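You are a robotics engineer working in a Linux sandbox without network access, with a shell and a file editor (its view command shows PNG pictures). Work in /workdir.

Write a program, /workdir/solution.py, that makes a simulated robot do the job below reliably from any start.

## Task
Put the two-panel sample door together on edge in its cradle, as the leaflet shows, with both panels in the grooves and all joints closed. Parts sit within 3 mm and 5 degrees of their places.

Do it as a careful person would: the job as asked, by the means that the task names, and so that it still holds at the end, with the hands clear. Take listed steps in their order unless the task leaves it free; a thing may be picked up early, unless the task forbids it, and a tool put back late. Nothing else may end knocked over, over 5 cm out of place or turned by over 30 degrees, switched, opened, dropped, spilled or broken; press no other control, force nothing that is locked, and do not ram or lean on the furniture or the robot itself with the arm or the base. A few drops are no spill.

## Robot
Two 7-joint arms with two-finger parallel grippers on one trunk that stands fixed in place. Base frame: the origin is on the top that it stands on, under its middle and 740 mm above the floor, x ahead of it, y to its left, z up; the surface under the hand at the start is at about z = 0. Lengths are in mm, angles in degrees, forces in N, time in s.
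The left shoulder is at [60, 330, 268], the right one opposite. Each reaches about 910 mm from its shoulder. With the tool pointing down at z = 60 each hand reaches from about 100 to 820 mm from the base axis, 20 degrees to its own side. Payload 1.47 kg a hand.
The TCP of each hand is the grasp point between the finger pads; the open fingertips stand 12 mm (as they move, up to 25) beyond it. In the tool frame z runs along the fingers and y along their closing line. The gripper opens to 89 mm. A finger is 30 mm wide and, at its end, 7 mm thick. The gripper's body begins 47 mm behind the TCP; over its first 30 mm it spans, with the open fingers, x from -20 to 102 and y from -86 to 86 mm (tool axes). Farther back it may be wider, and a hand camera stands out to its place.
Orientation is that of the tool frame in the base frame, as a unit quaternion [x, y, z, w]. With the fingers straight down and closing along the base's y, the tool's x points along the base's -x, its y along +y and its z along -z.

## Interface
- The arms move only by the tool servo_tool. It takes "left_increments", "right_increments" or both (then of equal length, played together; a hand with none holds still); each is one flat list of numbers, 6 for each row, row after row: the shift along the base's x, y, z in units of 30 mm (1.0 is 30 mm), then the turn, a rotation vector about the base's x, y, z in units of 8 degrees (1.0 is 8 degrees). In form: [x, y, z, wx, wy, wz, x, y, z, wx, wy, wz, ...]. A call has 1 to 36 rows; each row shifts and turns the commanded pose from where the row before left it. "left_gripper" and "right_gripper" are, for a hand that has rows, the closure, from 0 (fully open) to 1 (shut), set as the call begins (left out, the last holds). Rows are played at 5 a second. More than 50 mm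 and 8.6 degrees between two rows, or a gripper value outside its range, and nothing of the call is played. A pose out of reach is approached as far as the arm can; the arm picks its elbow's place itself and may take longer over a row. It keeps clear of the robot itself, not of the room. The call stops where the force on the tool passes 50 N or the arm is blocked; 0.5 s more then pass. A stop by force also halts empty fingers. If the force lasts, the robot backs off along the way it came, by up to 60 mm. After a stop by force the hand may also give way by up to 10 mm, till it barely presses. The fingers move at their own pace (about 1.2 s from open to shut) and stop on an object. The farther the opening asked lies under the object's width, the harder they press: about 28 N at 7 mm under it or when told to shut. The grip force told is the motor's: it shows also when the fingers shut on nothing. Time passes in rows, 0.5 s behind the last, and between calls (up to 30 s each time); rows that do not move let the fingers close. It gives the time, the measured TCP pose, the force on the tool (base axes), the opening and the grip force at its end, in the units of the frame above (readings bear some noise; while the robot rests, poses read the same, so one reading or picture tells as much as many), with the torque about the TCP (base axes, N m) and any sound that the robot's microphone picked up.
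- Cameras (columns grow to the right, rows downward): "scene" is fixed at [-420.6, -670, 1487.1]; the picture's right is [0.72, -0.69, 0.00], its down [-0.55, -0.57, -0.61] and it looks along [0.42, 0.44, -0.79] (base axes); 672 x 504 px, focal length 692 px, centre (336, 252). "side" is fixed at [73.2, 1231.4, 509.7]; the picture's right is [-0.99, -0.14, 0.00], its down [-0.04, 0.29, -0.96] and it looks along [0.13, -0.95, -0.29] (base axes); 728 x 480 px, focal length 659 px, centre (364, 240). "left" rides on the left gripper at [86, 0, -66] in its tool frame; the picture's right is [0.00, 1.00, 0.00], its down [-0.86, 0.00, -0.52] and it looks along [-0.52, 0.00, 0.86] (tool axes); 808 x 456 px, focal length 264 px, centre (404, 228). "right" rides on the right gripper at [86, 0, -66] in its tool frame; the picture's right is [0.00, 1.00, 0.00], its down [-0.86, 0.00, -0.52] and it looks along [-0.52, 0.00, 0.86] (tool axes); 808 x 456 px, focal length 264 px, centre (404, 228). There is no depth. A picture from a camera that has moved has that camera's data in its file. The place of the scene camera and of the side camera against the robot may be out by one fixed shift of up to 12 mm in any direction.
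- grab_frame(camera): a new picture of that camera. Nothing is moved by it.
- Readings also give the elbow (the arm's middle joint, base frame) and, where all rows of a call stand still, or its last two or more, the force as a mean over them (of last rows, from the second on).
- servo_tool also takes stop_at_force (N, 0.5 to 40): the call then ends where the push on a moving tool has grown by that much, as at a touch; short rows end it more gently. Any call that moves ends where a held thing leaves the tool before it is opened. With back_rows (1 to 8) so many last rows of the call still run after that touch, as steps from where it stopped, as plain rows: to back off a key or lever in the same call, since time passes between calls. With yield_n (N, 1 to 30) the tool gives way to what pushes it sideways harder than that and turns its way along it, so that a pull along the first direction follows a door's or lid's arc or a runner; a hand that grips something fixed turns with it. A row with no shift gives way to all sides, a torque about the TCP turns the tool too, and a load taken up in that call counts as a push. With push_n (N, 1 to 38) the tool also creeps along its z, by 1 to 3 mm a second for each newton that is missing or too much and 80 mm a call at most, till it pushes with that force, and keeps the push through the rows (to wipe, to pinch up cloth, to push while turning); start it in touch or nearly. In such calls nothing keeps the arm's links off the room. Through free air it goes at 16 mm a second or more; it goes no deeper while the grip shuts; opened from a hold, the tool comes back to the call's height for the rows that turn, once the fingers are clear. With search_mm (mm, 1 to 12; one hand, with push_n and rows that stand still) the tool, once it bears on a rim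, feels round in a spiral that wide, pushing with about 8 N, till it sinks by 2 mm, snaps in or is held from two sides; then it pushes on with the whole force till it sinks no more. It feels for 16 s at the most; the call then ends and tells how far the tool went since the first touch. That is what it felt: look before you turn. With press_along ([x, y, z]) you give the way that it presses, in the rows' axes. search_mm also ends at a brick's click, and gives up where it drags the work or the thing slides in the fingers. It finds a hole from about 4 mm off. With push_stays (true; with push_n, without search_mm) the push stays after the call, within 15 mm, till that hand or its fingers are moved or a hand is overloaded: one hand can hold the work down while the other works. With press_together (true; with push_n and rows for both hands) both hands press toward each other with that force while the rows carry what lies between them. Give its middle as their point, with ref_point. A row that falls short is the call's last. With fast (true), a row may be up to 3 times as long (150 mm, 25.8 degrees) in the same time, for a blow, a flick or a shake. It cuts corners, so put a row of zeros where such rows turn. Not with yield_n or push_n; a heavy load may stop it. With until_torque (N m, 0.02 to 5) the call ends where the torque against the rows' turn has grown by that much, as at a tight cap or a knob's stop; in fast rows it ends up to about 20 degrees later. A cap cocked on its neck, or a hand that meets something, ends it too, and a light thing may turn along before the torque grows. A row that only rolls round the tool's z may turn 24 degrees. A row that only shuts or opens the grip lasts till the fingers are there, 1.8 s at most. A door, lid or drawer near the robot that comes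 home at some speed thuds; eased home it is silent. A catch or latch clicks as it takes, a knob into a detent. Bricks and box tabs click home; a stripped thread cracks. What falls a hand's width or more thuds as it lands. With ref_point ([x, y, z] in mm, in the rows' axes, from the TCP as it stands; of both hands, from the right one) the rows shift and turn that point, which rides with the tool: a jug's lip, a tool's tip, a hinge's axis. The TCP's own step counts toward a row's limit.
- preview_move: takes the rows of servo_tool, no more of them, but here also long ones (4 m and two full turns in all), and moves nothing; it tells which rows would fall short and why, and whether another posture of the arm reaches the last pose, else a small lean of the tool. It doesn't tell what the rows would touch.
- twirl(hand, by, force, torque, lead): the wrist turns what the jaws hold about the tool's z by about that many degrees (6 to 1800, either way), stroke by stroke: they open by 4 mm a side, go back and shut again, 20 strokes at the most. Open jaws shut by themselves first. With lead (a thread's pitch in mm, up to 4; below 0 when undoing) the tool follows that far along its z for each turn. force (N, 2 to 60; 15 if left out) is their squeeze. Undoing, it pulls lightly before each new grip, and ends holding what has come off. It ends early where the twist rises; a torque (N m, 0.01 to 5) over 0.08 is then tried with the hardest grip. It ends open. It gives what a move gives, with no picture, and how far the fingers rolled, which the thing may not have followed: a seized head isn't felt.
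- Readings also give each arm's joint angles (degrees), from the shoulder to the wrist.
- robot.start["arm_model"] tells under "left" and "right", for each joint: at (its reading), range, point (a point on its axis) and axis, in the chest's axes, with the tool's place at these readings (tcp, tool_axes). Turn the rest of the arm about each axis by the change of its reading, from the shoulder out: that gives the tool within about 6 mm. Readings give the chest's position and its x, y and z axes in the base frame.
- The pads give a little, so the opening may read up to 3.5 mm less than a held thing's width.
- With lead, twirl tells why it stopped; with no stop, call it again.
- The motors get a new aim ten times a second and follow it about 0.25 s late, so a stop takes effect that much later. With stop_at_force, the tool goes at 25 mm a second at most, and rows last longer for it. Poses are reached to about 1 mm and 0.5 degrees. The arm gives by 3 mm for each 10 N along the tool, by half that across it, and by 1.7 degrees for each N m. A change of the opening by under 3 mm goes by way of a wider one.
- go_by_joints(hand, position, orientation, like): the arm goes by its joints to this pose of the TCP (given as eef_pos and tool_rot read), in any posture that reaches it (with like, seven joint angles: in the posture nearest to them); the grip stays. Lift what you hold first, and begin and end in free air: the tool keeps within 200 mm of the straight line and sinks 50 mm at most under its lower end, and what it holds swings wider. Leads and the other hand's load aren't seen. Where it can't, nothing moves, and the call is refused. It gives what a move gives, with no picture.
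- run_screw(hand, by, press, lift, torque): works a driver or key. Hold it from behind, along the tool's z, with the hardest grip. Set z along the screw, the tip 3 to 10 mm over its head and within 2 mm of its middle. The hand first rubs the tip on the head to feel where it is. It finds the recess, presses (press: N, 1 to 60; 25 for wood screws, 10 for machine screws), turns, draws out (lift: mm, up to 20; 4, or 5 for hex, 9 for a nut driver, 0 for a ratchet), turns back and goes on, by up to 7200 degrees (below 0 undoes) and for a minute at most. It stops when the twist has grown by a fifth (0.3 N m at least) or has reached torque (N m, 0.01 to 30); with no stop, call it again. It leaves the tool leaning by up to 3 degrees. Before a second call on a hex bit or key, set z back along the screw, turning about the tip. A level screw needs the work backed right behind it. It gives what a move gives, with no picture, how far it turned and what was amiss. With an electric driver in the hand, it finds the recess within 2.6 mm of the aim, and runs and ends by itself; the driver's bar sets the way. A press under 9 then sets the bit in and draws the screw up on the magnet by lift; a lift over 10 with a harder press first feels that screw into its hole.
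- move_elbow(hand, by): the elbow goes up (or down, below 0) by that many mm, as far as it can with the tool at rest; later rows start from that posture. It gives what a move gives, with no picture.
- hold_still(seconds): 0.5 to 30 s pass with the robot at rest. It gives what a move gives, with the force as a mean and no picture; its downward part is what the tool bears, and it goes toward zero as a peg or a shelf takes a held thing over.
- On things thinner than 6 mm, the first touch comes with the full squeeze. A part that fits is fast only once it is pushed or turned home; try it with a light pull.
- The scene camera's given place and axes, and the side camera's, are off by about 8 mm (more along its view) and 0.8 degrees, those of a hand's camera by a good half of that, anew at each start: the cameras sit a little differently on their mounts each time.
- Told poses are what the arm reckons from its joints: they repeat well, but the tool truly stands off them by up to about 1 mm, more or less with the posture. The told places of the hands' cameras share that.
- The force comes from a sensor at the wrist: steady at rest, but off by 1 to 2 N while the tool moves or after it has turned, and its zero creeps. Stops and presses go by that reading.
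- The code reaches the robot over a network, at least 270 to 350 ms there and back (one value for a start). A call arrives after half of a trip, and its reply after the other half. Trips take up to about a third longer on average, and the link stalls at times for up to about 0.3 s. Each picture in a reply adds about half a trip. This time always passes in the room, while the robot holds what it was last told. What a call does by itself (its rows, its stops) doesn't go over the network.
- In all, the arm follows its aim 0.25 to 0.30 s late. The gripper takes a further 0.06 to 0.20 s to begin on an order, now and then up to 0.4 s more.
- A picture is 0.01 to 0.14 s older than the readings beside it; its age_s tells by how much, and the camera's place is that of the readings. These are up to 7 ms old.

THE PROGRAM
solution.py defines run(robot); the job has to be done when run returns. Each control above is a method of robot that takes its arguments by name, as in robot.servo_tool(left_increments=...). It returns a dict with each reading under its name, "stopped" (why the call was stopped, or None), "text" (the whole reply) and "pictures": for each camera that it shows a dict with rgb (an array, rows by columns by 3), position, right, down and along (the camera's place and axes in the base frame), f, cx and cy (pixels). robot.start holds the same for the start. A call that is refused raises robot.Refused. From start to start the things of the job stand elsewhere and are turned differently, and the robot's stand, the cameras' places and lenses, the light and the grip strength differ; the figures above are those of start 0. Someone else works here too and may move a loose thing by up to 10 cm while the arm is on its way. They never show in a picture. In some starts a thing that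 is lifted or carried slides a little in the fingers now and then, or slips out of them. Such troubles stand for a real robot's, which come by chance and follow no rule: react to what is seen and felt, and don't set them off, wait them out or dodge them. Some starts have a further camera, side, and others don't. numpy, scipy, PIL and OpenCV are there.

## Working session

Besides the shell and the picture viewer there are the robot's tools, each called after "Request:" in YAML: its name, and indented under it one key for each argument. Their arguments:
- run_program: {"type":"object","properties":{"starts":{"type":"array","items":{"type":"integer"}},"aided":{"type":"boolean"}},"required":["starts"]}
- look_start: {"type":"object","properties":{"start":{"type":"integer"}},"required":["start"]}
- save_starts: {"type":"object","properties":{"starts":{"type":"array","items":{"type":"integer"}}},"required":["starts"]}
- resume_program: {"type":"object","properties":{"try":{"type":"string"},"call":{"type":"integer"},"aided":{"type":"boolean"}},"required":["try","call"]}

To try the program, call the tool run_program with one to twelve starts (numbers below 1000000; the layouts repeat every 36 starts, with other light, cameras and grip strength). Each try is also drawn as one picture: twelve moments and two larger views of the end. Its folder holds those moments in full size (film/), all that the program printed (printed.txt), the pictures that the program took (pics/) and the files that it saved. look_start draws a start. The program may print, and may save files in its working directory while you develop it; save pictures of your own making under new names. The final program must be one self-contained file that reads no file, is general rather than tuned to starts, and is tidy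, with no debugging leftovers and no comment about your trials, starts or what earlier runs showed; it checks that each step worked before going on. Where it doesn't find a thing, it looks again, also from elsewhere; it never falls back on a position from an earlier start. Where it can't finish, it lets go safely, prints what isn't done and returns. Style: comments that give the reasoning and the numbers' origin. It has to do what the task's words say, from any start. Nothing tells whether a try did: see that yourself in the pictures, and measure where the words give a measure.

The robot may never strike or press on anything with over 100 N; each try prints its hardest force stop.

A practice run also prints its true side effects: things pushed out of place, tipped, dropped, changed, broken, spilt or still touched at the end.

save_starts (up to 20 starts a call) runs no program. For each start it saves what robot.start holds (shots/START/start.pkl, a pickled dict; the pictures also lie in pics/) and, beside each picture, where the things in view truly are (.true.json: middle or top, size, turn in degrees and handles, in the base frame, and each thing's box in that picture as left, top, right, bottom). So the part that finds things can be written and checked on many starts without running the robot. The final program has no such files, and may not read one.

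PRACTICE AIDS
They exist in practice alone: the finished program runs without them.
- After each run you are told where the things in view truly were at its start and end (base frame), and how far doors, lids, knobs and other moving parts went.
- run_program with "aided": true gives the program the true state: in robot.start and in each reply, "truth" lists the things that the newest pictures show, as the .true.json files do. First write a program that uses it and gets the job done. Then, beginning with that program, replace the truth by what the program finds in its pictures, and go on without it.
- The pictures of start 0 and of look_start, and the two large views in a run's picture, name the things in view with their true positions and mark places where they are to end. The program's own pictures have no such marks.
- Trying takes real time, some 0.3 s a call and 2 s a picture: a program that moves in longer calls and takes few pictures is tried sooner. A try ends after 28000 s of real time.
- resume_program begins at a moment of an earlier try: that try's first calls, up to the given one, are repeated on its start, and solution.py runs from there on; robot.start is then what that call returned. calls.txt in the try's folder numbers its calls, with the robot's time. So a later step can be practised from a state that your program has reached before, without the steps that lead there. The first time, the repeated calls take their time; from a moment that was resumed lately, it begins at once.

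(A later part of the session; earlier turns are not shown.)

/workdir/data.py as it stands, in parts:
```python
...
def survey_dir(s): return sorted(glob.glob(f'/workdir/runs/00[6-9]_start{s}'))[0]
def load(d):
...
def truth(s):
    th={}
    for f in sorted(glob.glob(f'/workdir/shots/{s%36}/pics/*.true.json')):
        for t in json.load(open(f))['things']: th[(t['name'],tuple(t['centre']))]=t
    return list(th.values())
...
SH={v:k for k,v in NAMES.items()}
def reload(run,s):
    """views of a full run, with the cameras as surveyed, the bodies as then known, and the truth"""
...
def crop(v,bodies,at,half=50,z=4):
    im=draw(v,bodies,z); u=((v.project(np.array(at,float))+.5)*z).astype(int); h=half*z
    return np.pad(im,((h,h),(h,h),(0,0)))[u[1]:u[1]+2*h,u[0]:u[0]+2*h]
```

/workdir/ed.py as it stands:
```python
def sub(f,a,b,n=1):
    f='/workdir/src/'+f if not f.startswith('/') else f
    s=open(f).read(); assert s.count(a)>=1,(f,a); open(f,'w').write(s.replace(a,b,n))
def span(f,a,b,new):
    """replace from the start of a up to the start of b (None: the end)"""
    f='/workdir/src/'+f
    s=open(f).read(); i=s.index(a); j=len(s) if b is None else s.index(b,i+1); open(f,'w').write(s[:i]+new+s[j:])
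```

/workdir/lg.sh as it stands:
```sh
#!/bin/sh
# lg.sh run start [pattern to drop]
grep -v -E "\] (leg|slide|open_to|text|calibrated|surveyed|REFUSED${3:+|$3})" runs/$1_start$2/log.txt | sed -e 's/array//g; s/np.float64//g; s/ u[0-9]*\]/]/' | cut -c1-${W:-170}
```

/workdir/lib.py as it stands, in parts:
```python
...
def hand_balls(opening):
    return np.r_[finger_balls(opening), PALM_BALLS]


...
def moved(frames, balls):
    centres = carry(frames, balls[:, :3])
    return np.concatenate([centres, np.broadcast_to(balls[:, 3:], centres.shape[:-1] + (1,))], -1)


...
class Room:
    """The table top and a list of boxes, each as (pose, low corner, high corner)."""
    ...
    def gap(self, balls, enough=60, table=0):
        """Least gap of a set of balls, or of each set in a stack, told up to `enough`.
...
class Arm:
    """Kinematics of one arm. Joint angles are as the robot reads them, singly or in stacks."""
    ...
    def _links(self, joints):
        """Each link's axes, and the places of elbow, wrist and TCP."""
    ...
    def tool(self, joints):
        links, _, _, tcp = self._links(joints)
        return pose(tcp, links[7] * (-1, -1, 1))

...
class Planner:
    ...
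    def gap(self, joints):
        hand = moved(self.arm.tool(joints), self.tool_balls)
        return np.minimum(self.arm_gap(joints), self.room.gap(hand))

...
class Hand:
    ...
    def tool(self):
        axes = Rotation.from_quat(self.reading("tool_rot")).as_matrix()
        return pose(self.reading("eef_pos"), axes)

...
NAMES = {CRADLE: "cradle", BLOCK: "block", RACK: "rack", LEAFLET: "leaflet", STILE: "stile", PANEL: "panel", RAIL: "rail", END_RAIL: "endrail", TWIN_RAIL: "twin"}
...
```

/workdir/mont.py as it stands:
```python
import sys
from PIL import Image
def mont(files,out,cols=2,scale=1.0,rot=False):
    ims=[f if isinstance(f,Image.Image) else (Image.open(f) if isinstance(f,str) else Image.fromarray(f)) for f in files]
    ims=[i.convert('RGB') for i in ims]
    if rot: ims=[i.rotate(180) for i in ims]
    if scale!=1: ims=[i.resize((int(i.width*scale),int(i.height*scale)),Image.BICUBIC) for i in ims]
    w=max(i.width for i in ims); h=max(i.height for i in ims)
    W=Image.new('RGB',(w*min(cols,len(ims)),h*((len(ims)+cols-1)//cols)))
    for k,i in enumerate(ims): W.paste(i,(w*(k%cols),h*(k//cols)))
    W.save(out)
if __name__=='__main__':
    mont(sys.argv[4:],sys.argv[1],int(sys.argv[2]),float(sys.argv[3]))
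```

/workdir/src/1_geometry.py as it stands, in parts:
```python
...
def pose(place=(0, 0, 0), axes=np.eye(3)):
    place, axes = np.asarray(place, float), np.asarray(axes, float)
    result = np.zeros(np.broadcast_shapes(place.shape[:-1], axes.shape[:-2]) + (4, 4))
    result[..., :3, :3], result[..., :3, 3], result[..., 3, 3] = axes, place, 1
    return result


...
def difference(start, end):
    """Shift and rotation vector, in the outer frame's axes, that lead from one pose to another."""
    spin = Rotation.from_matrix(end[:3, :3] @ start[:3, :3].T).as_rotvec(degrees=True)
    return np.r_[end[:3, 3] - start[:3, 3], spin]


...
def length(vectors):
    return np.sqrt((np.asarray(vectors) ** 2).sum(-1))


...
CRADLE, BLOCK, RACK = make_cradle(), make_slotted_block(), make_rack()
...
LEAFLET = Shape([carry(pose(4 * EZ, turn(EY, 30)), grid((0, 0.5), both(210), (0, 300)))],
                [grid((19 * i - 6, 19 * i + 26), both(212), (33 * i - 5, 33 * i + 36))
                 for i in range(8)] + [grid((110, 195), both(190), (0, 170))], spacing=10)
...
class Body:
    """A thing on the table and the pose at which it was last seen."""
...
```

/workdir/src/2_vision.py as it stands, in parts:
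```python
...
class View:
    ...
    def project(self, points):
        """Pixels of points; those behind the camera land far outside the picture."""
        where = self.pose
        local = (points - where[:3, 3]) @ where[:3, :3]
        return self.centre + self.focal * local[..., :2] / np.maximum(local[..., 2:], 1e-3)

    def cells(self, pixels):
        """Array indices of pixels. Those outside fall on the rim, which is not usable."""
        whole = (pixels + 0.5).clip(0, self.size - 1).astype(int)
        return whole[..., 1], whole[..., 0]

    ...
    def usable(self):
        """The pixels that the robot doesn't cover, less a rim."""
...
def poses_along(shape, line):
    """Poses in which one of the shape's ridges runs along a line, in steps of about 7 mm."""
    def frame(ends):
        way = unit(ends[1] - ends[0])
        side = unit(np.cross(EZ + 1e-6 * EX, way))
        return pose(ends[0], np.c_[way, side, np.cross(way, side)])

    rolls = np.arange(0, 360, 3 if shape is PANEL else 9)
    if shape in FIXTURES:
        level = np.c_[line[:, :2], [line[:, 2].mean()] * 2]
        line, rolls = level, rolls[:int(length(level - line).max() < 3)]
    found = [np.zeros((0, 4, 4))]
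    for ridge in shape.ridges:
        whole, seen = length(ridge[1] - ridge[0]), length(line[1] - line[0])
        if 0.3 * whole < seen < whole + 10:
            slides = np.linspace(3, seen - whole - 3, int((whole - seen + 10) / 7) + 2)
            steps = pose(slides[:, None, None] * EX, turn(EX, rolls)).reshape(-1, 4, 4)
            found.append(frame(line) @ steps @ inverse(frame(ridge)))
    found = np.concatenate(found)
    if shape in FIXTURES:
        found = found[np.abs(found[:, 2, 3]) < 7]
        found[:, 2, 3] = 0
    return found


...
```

```bash
cd /workdir; mkdir -p keep && cp -r src keep/src_014; cat meas/ps.txt | cut -c1-130| head -6; grep -v "text" runs/014_start8/log.txt | sed -n '/c7[0-9] /,$p' | cut -c1-230 | head -24; echo; W=150 ./lg.sh 014 3 "recheck|searched|watcher" | sed -n '/bottom stile/,$p' | head -50
```

```text
USER       PID %CPU %MEM    VSZ   RSS TTY      STAT START   TIME COMMAND
[c70 p19 t151 u29] recheck rail 2 [396.59 146.57 9.19] (array([-0.4 , -0.49, 0.85, -0.13, 0.33, -0.02]), np.float64(0.85))
[c71 p19 t156 u30] leg left [405. 348. 137.] [ -82. 43. 108. 145. -70. 91. -116.] off 0 open 88.80
[c72 p19 t157 u30] leg left [405. 348. 97.] [ -76. 42. 98. 147. -74. 87. -112.] off 1 open 88.80
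[c75 p20 t162 u31] leg left [450. 409. 115.] [-76. 32. 83. 128. -52. 79. -86.] off 0 open 88.80
[c76 p20 t164 u31] leg left [401. 477. 97.] [-101. 30. 67. 127. -0. 66. -32.] off 2 open 88.80
[c78 p21 t165 u31] recheck rail 2 [402.82 412.83 9.18] (array([ 0.15, -0.48, 0.71, -0.53, 0.34, -0.02]), np.float64(0.88))
[c79 p21 t169 u32] leg left [137. 619. 437.] [-75. -30. 0. 110. 0. 100. 0.] off 3 open 88.80
[c80 p21 t172 u32] leg right [ 500. -315. 256.] [-21. 4. 24. 106. -3. 83. 3.] off 3 open 88.80
[c81 p21 t173 u32] leg right [418. -15. 163.] [ 5. 22. 37. 104. -3. 75. 3.] off 2 open 89.00
[c82 p21 t175 u32] leg right [134. 175. 108.] [ 30. 39. 50. 102. -4. 66. 4.] off 21 open 88.40 stopped (right hand): the force on the tool passed its limit at 67 N (the readings are from after the stop); the commanded pose is now 
[c82 p21 t175 u32] TROUBLE the right arm was stopped on its way
[c83 p21 t177 u33] leg right [134. 175. 108.] [ 30. 39. 50. 102. -4. 66. 4.] off 18 open 88.80 stopped (right hand): the force on the tool passed its limit at 66 N (the readings are from after the stop); the commanded pose is now 
[c83 p21 t177 u33] TROUBLE the right arm was stopped on its way
[c84 p21 t179 u34] leg right [134. 175. 108.] [ 30. 39. 50. 102. -4. 66. 4.] off 13 open 89.00 stopped (right hand): the force on the tool passed its limit at 52 N (the readings are from after the stop); the commanded pose is now 
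[c84 p21 t179 u34] TROUBLE the right arm was stopped on its way
[c85 p21 t181 u35] leg right [134. 175. 108.] [ 30. 39. 50. 102. -4. 66. 4.] off 9 open 88.80 stopped (right hand): the force on the tool passed its limit at 50 N (the readings are from after the stop); the commanded pose is now t
[c85 p21 t181 u35] TROUBLE the right arm was stopped on its way
[c86 p21 t183 u35] leg right [ 497. -335. 310.] [-20. -0. 20. 102. -0. 87. 2.] off 5 open 88.80
[c87 p21 t185 u35] leg right [ 177. -594. 437.] [-63. -31. -4. 110. 2. 102. -3.] off 1 open 88.80
[c88 p21 t187 u35] leg right [ 137. -619. 437.] [-75. -30. 0. 110. 0. 100. 0.] off 2 open 88.80

[c137 p36 t301] == advance bottom stile stile [474.38 148.2 22.66] wanted t 301.50
[c144 p38 t315] pick left cost 0.39 tcp [ 0. 0. 17.35] z [ 0. -0. -1.] width 19.00 43.00 43.00
[c154 p40 t340] NO PATH right [-72.4, -30.1, -1.6, 110.0, -0.9, 100.1, 1.2] [-139.7, -30.8, -118.9, 118.3, -62.7, 97.6, -48.0] [41.7, -2.4, 7.7, 138.9
[c162 p42 t357] held 2 moved [ -0.08 -1.17 -12.79 -0.09 0.02 0.07] share 0.85 left [0.08 0.22 0.12 0.05 0.01 0.01] [-0.02 -0.09 0.31 -0.02 -0. -0. ] [
[c167 p44 t363] held 2 moved [ 0.37 -0.09 0.12 0.02 -0. -0.02] share 0.83 left [0.08 0.25 0.12 0.06 0.01 0.01] [-0.03 -0.19 -0.09 0. -0.02 0.01] [-0.1
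[c169 p44 t369] inserted [ 0.03 0.63 -0.01 -0.09 -0.07 -0.13]
[c175 p46 t376] seated [ 0.01 0.51 -0.09 0.02 -0.15 -0.11] ((739.3800179888005), 785)
[c175 p46 t376] == advance middle rail twin [324.32 513.79 10.02] wanted t 376.80
[c184 p48 t399] pick left cost 3.41 tcp [19.4 0. -0.67] z [-0.87 0. 0.5 ] width 45.00 69.00 69.00
[c191 p50 t414] doubt twin [324.88 513.8 10.13] 1 74 149 [-0.64 -0.21 -0.71 -0. 0.01 -0.02]
[c191 p50 t414] doubt twin [324.88 513.8 10.13] 1 74 149 [-0.64 -0.21 -0.71 -0. 0.01 -0.02]
[c201 p52 t436] held 2 moved [-0.62 -0.12 -0.89 0. -0.18 0.01] share 0.83 left [0.14 0.09 0.17 0.01 0.07 0.01] [-0.01 0.3 0.26 -0.03 -0.02 0.04] [ 0.0
[c203 p52 t443] inserted [ 0.46 -0.05 -0.03 0.15 0.18 0.04]
[c209 p54 t449] seated [-0.19 0.38 -0.68 -0.17 -0.1 0.48] ((427.22526496763663), 488)
[c209 p54 t449] == advance right end rail endrail [160.53 120.22 9.32] wanted t 449.90
[c221 p56 t474] pick left cost 4.92 tcp [19.27 0. 5.53] z [-0.71 0. -0.71] width 45.00 69.00 69.00
[c244 p59 t523] doubt panel [ 320.82 -298.64 78.55] 1 33 80 [ 0.28 -0.31 0.04 0.03 0.02 -0.03]
[c246 p60 t525] held 2 moved [ 0.06 0.43 -0.17 -0.01 -0.2 0.02] share 0.84 left [0.19 0.09 0.2 0.01 0.11 0.01] [ 0.03 -0.64 -0.42 0.04 -0.01 -0.03] [ 
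[c248 p60 t531] inserted [ 0.45 0.1 -0.02 0.05 0.26 -0.15]
[c254 p62 t538] seated [-0.31 0.21 -0.24 0.02 -0.03 0.02] ((205.37927758520328), 247)
[c254 p62 t538] == advance left end rail endrail [210.37 304.89 10.16] wanted t 538.90
[c267 p64 t565] pick left cost 4.84 tcp [18.37 0. -5.53] z [-0.71 0. 0.71] width 45.00 69.00 69.00
[c280 p66 t593] TROUBLE a part has slipped out of the fingers
[c280 p66 t593] FORGET endrail [315.93 271.53 154.56]
[c281 p66 t595] TROUBLE the left arm was stopped on its way
[c315 p77 t670] grooves (([ 325., -127., 122.]), ([-9., 9.])) (([325., 21., 121.]), ([9., 9.])) (([373., 243., 10.]), ([2.95, 1.83]))
[c315 p77 t670] == advance left end rail endrail [373.25 242.58 10.15] wanted t 670.40
[c320 p79 t679] TROUBLE a part lies where no grasp gets it
[c336 p84 t738] == advance left end rail endrail [373.19 242.62 10.1 ] wanted t 738.80
[c342 p86 t751] TROUBLE a part lies where no grasp gets it
```

```bash
cd /workdir && cat meas/mock.txt | cut -c1-200
```

```text
0: 4/7 t440 pics63 picks5 cpu76 nopath23 nowatch0  ['the left arm finds no clear way', 'the left arm finds no clear way', 'the left arm finds no clear way', 'the left arm finds no clear way'] 
1: 7/7 t654 pics78 picks7 cpu73 nopath2 nowatch0   
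2: 1/7 t344 pics55 picks1 cpu285 nopath1 nowatch0  ['a part lies where no grasp gets it', 'a part lies where no grasp gets it', 'a part lies where no grasp gets it', 'a part lies where no grasp gets i
3: 7/7 t650 pics76 picks7 cpu127 nopath5 nowatch0   
4: 7/7 t836 pics95 picks8 cpu190 nopath17 nowatch0  ['the left arm finds no clear way', 'the left arm finds no clear way', 'the left arm finds no clear way'] 
5: 7/7 t734 pics85 picks7 cpu108 nopath13 nowatch0  ['the left arm finds no clear way'] 
6: 7/7 t688 pics80 picks7 cpu82 nopath1 nowatch0   
7: 7/7 t702 pics87 picks8 cpu75 nopath3 nowatch0   
8: 7/7 t697 pics78 picks7 cpu70 nopath1 nowatch0   
9: 7/7 t977 pics111 picks9 cpu211 nopath49 nowatch0  ['the left arm finds no clear way', 'the left arm finds no clear way', 'the left arm finds no clear way', 'the right arm finds no clear way'] 
10: 7/7 t688 pics80 picks7 cpu84 nopath2 nowatch0   
11: 7/7 t691 pics78 picks7 cpu80 nopath0 nowatch0   
12: 7/7 t662 pics79 picks7 cpu89 nopath0 nowatch0   
13: 7/7 t673 pics80 picks7 cpu101 nopath4 nowatch0   
14: 3/7 t499 pics80 picks4 cpu299 nopath0 nowatch0  ['a part lies where no grasp gets it', 'a part lies where no grasp gets it', 'a part lies where no grasp gets it', 'a part lies where no grasp gets 
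15: 7/7 t664 pics80 picks7 cpu104 nopath1 nowatch0   
16: 7/7 t706 pics82 picks7 cpu75 nopath4 nowatch0   
17: 6/7 t757 pics90 picks8 cpu106 nopath17 nowatch0  ['the left arm finds no clear way', 'the left arm finds no clear way', 'the right arm finds no clear way', 'the left arm finds no clear way'] 
18: 7/7 t736 pics89 picks8 cpu83 nopath0 nowatch0   
19: 1/7 t766 pics150 picks1 cpu34 nopath0 nowatch0  ['the middle rail is nowhere to be seen', 'the middle rail is nowhere to be seen', 'the middle rail is nowhere to be seen', 'the middle rail is nowh
20: 7/7 t798 pics92 picks7 cpu128 nopath23 nowatch0  ['a part is no longer where it was'] 
21: 0/7 t186 pics32 picks0 cpu28 nopath0 nowatch0  ['a part lies where no grasp gets it', 'a part lies where no grasp gets it', 'a part lies where no grasp gets it', 'a part lies where no grasp gets i
22: 7/7 t644 pics80 picks7 cpu71 nopath0 nowatch0   
23: 7/7 t740 pics87 picks8 cpu120 nopath3 nowatch0   
24: 7/7 t626 pics78 picks7 cpu77 nopath3 nowatch0   
```

```bash
cd /workdir && ls runs/014_start8/film; grep -E "c8[2-5] .*text" runs/014_start8/log.txt | cut -c1-400; ls runs/014_start8/ runs/014_start8/pics | tail -12; tail -9 runs/014_start8/calls.txt
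```

```text
00_0s.png
01_11s.png
02_23s.png
03_41s.png
04_55s.png
05_67s.png
06_101s.png
07_112s.png
08_126s.png
09_156s.png
10_175s.png
11_187s.png
[c82 p21 t175 u32] text {} t: 175.0 left_eef_pos: [136.7, 618.7, 436.8] left_tool_rot: [0.793, 0.609, 0.0, 0.0] left_wrist_force: [0.7, 0.1, 0.2] left_torque: [-0.03, 0.09, 0.0] left_opening: 88.8 left_grip_force: 0.1 left_joint angles: [-72.3, -30.0, -1.8, 110.0, -0.9, 100.0, 1.0] left
[c83 p21 t177 u33] text {} t: 177.1 left_eef_pos: [136.2, 619.0, 436.8] left_tool_rot: [0.793, 0.609, 0.0, 0.0] left_wrist_force: [0.2, 0.1, 0.3] left_torque: [-0.01, 0.04, 0.01] left_opening: 88.8 left_grip_force: 0.2 left_joint angles: [-72.3, -30.0, -1.8, 110.0, -0.9, 100.0, 1.0] lef
[c84 p21 t179 u34] text {} t: 179.3 left_eef_pos: [136.7, 618.6, 436.5] left_tool_rot: [0.793, 0.609, 0.0, 0.0] left_wrist_force: [0.3, 0.1, 0.0] left_torque: [-0.03, 0.04, 0.01] left_opening: 88.8 left_grip_force: 0.0 left_joint angles: [-72.2, -30.1, -1.8, 110.1, -0.9, 100.0, 1.0] lef
[c85 p21 t181 u35] text {} t: 181.4 left_eef_pos: [136.4, 618.8, 436.3] left_tool_rot: [0.793, 0.609, 0.0, 0.0] left_wrist_force: [0.1, 0.2, 0.1] left_torque: [-0.05, 0.02, 0.0] left_opening: 88.8 left_grip_force: 0.1 left_joint angles: [-72.3, -30.1, -1.9, 110.2, -0.9, 99.9, 1.0] left_
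079_left.json
079_left.png
082_left.json
082_left.png
086_left.json
086_left.png
089_left.json
089_left.png
094_left.json
094_left.png
099_left.json
099_left.png
80 172.0 s go_by_joints
81 173.7 s go_by_joints
82 175.0 s go_by_joints
83 177.1 s go_by_joints
84 179.3 s go_by_joints
85 181.4 s go_by_joints
86 183.5 s go_by_joints
87 185.7 s go_by_joints
88 187.0 s go_by_joints
```

View /workdir/runs/014_start8/film.png

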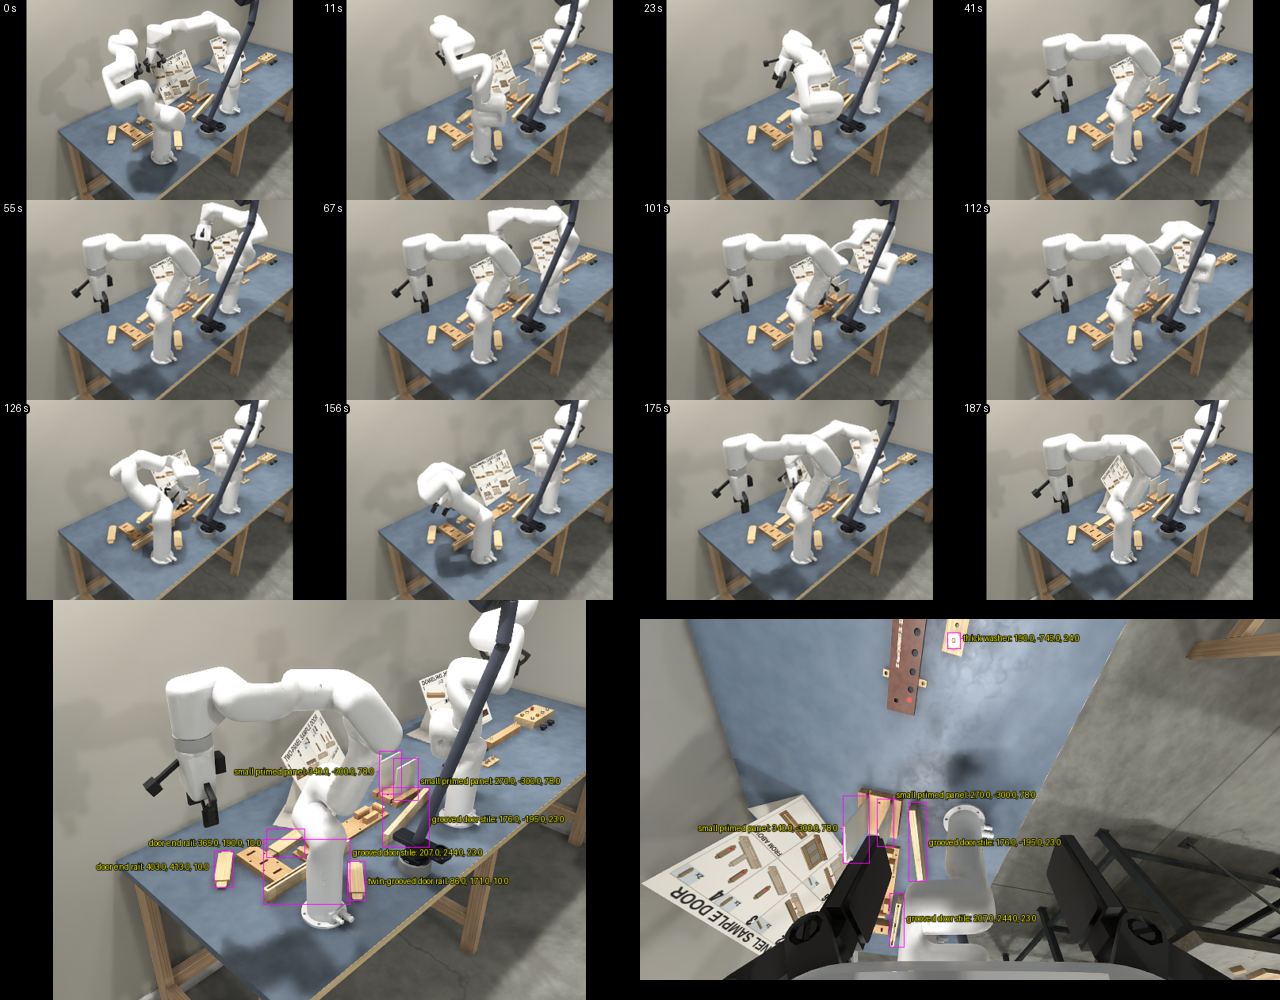

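```bash
cd /workdir && cat > t6.py <<'E'
from data import *
cams,V=reload('014',8); B=V[-1].bodies
st=pickle.load(open('shots/8/start.pkl','rb')); a=Arm(st['arm_model']['right'],st['chest position'])
for b in B[:4]: print(NAMES[b.shape],difference(pose(),b.pose))
for i in (18,19,20,21): print(i,[t['centre'] for t in (V[i].truth['things'] if isinstance(V[i].truth,dict) else V[i].truth) if 'end rail' in t['name']])
for q in np.linspace([5,22,37,104,-3,75,3],[30,39,50,102,-4,66,4],7):
    T=a.tool(q); hb=moved(T,hand_balls(89))
    print(T[:3,3].round(),T[:3,2],T[:3,0],{NAMES[b.shape]:round(float(Room([(b.pose,*x) for x in b.shape.boxes]).gap(hb,200,-999))) for b in B if b.shape in (LEAFLET,CRADLE)},[x.round() for x in a._links(q)[1:3]])
im=Image.open('runs/014_start8/film/10_175s.png'); print(im.size)
w,h=im.size; mont([im.crop((w*.25,h*.05,w*.8,h*.65))],'v/a.png',1,2)
E
python3 t6.py
```

```text
cradle [275.15  20.16  -0.03   0.01   0.     0.06]
leaflet [ 709.08 -223.45    2.67   87.39    3.83 -151.29]
block [324.62 319.41  -0.01   0.     0.     0.04]
rack [ 305.4  -299.79   -0.01   -0.     -0.   -179.89]
18 [[403.0, 413.0, 10.0], [397.0, 146.0, 10.0]]
19 [[403.0, 413.0, 10.0], [397.0, 146.0, 10.0]]
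20 [[403.0, 413.0, 10.0], [397.0, 146.0, 10.0]]
21 [[403.0, 413.0, 10.0], [397.0, 146.0, 10.0]]
[414. -16. 158.] [-0.33 -0.06 -0.94] [ 0.72  0.64 -0.29] {'cradle': 157, 'leaflet': 110} [array([ 205., -286.,  524.]), array([443., -53., 412.])]
[379.  27. 145.] [-0.35 -0.07 -0.94] [ 0.64  0.71 -0.29] {'cradle': 118, 'leaflet': 103} [array([ 213., -272.,  517.]), array([419., -14., 397.])]
[339.  66. 134.] [-0.37 -0.07 -0.93] [ 0.56  0.78 -0.29] {'cradle': 93, 'leaflet': 115} [array([ 218., -257.,  509.]), array([390.,  22., 384.])]
[294. 100. 124.] [-0.39 -0.08 -0.92] [ 0.47  0.83 -0.28] {'cradle': 68, 'leaflet': 147} [array([ 222., -241.,  501.]), array([358.,  55., 370.])]
[245. 130. 116.] [-0.42 -0.1  -0.9 ] [ 0.38  0.88 -0.27] {'cradle': 48, 'leaflet': 186} [array([ 224., -224.,  493.]), array([322.,  85., 358.])]
[192. 154. 109.] [-0.44 -0.11 -0.89] [ 0.29  0.92 -0.26] {'cradle': 41, 'leaflet': 200} [array([ 224., -207.,  484.]), array([284., 111., 347.])]
[137. 173. 104.] [-0.47 -0.13 -0.87] [ 0.2   0.95 -0.25] {'cradle': 71, 'leaflet': 200} [array([ 222., -190.,  474.]), array([242., 132., 336.])]
(640, 400)
```

View /workdir/v/a.png

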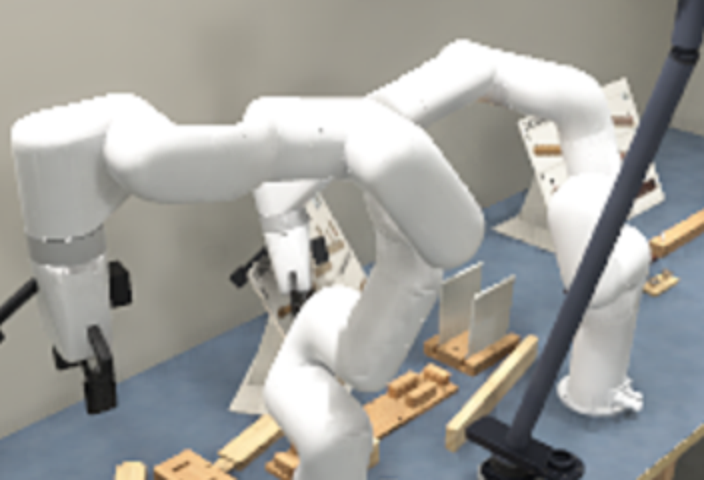

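```bash
cd /workdir && python3 - <<'E'
from ed import *
sub('2_vision.py','found = found[np.abs(found[:, 2, 3]) < 7]','found = found[(np.abs(found[:, 2, 3]) < 7) & (found[:, 2, 2] > 0.99)]')
E
tail -n +26 meas/mock.txt | cut -c1-150; cat > t6.py <<'E'
from data import *
out=[]
for s,at in ((2,(500,80,15)),(14,(266,11,16)),(21,None),(25,(500,660,15)),(22,(421,166,9))):
    cams,V,_=load(survey_dir(s)); F,E=pickle.load(open(f'meas/found{s}.pkl','rb'))
    for h in cams: cams[h].error=E[h]
    B=[Body(SH[n],p) for n,p in F]; at=np.array(at if at else B[0].place,float)
    v=min([v for v in V if v.usable[v.cells(v.project(at))] and 90<v.project(at)[1]<300],key=lambda v:length(v.eye-at))
    out.append(crop(v,[],at,100,2))
cams,V=reload('014',3); out.append(crop(V[79],[],[373,242,10],200,1))
mont(out,'v/a.png',3)
E
python3 t6.py
```

```text
(no output)
```

View /workdir/v/a.png

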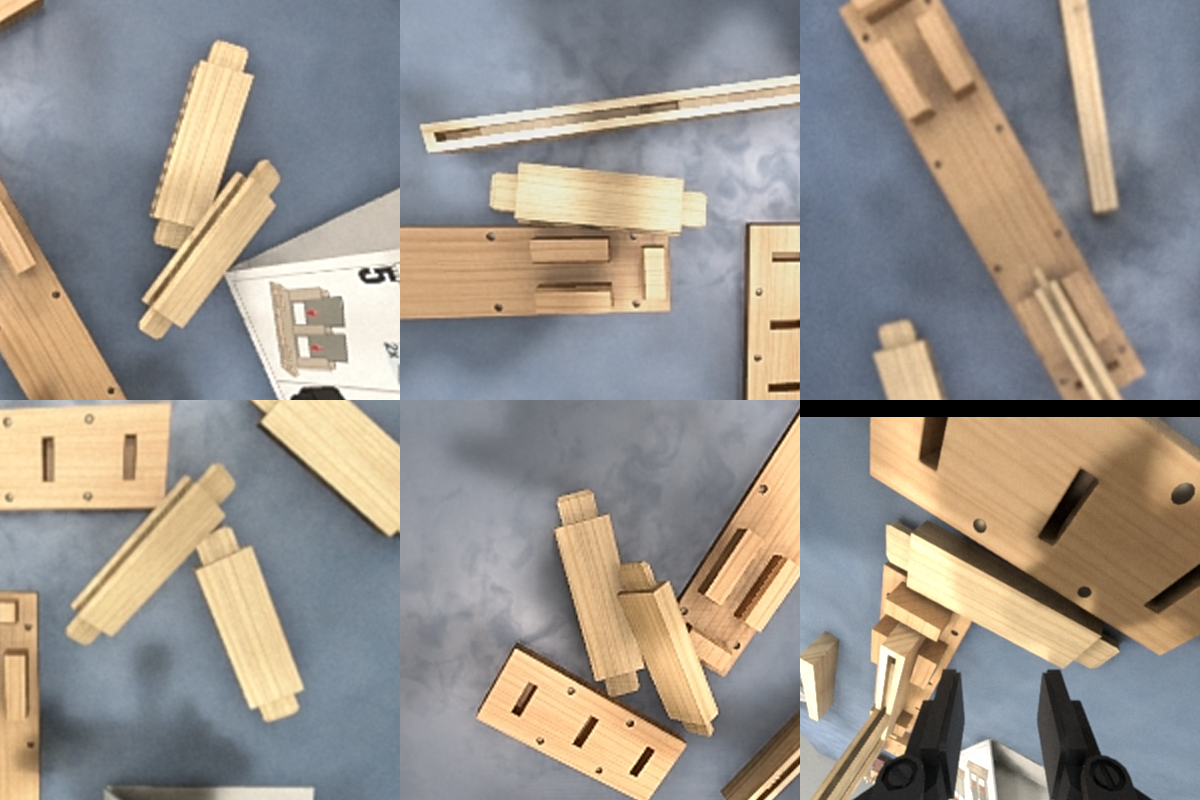

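```bash
cd /workdir; ps aux | grep -E "python|mock" | grep -v grep | head; wc -l src/*; cat meas/mock.txt | tail -40
```

```text
agent     3941  0.0  0.1   5260  4180 ?        S    23:27   0:00 sh -c nice python3 mock.py > meas/mock.txt 2>&1
  269 src/1_geometry.py
  479 src/2_vision.py
  302 src/3_arm.py
  170 src/4_robot.py
  247 src/5_bench.py
  113 src/6_grasp.py
  276 src/7_job.py
   53 src/9_dev.py
 1909 total
0: 4/7 t440 pics63 picks5 cpu76 nopath23 nowatch0  ['the left arm finds no clear way', 'the left arm finds no clear way', 'the left arm finds no clear way', 'the left arm finds no clear way'] 
1: 7/7 t654 pics78 picks7 cpu73 nopath2 nowatch0   
2: 1/7 t344 pics55 picks1 cpu285 nopath1 nowatch0  ['a part lies where no grasp gets it', 'a part lies where no grasp gets it', 'a part lies where no grasp gets it', 'a part lies where no grasp gets it'] 
3: 7/7 t650 pics76 picks7 cpu127 nopath5 nowatch0   
4: 7/7 t836 pics95 picks8 cpu190 nopath17 nowatch0  ['the left arm finds no clear way', 'the left arm finds no clear way', 'the left arm finds no clear way'] 
5: 7/7 t734 pics85 picks7 cpu108 nopath13 nowatch0  ['the left arm finds no clear way'] 
6: 7/7 t688 pics80 picks7 cpu82 nopath1 nowatch0   
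7: 7/7 t702 pics87 picks8 cpu75 nopath3 nowatch0   
8: 7/7 t697 pics78 picks7 cpu70 nopath1 nowatch0   
9: 7/7 t977 pics111 picks9 cpu211 nopath49 nowatch0  ['the left arm finds no clear way', 'the left arm finds no clear way', 'the left arm finds no clear way', 'the right arm finds no clear way'] 
10: 7/7 t688 pics80 picks7 cpu84 nopath2 nowatch0   
11: 7/7 t691 pics78 picks7 cpu80 nopath0 nowatch0   
12: 7/7 t662 pics79 picks7 cpu89 nopath0 nowatch0   
13: 7/7 t673 pics80 picks7 cpu101 nopath4 nowatch0   
14: 3/7 t499 pics80 picks4 cpu299 nopath0 nowatch0  ['a part lies where no grasp gets it', 'a part lies where no grasp gets it', 'a part lies where no grasp gets it', 'a part lies where no grasp gets it'] 
15: 7/7 t664 pics80 picks7 cpu104 nopath1 nowatch0   
16: 7/7 t706 pics82 picks7 cpu75 nopath4 nowatch0   
17: 6/7 t757 pics90 picks8 cpu106 nopath17 nowatch0  ['the left arm finds no clear way', 'the left arm finds no clear way', 'the right arm finds no clear way', 'the left arm finds no clear way'] 
18: 7/7 t736 pics89 picks8 cpu83 nopath0 nowatch0   
19: 1/7 t766 pics150 picks1 cpu34 nopath0 nowatch0  ['the middle rail is nowhere to be seen', 'the middle rail is nowhere to be seen', 'the middle rail is nowhere to be seen', 'the middle rail is nowhere to be seen'] 
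20: 7/7 t798 pics92 picks7 cpu128 nopath23 nowatch0  ['a part is no longer where it was'] 
21: 0/7 t186 pics32 picks0 cpu28 nopath0 nowatch0  ['a part lies where no grasp gets it', 'a part lies where no grasp gets it', 'a part lies where no grasp gets it', 'a part lies where no grasp gets it'] 
22: 7/7 t644 pics80 picks7 cpu71 nopath0 nowatch0   
23: 7/7 t740 pics87 picks8 cpu120 nopath3 nowatch0   
24: 7/7 t626 pics78 picks7 cpu77 nopath3 nowatch0   
```

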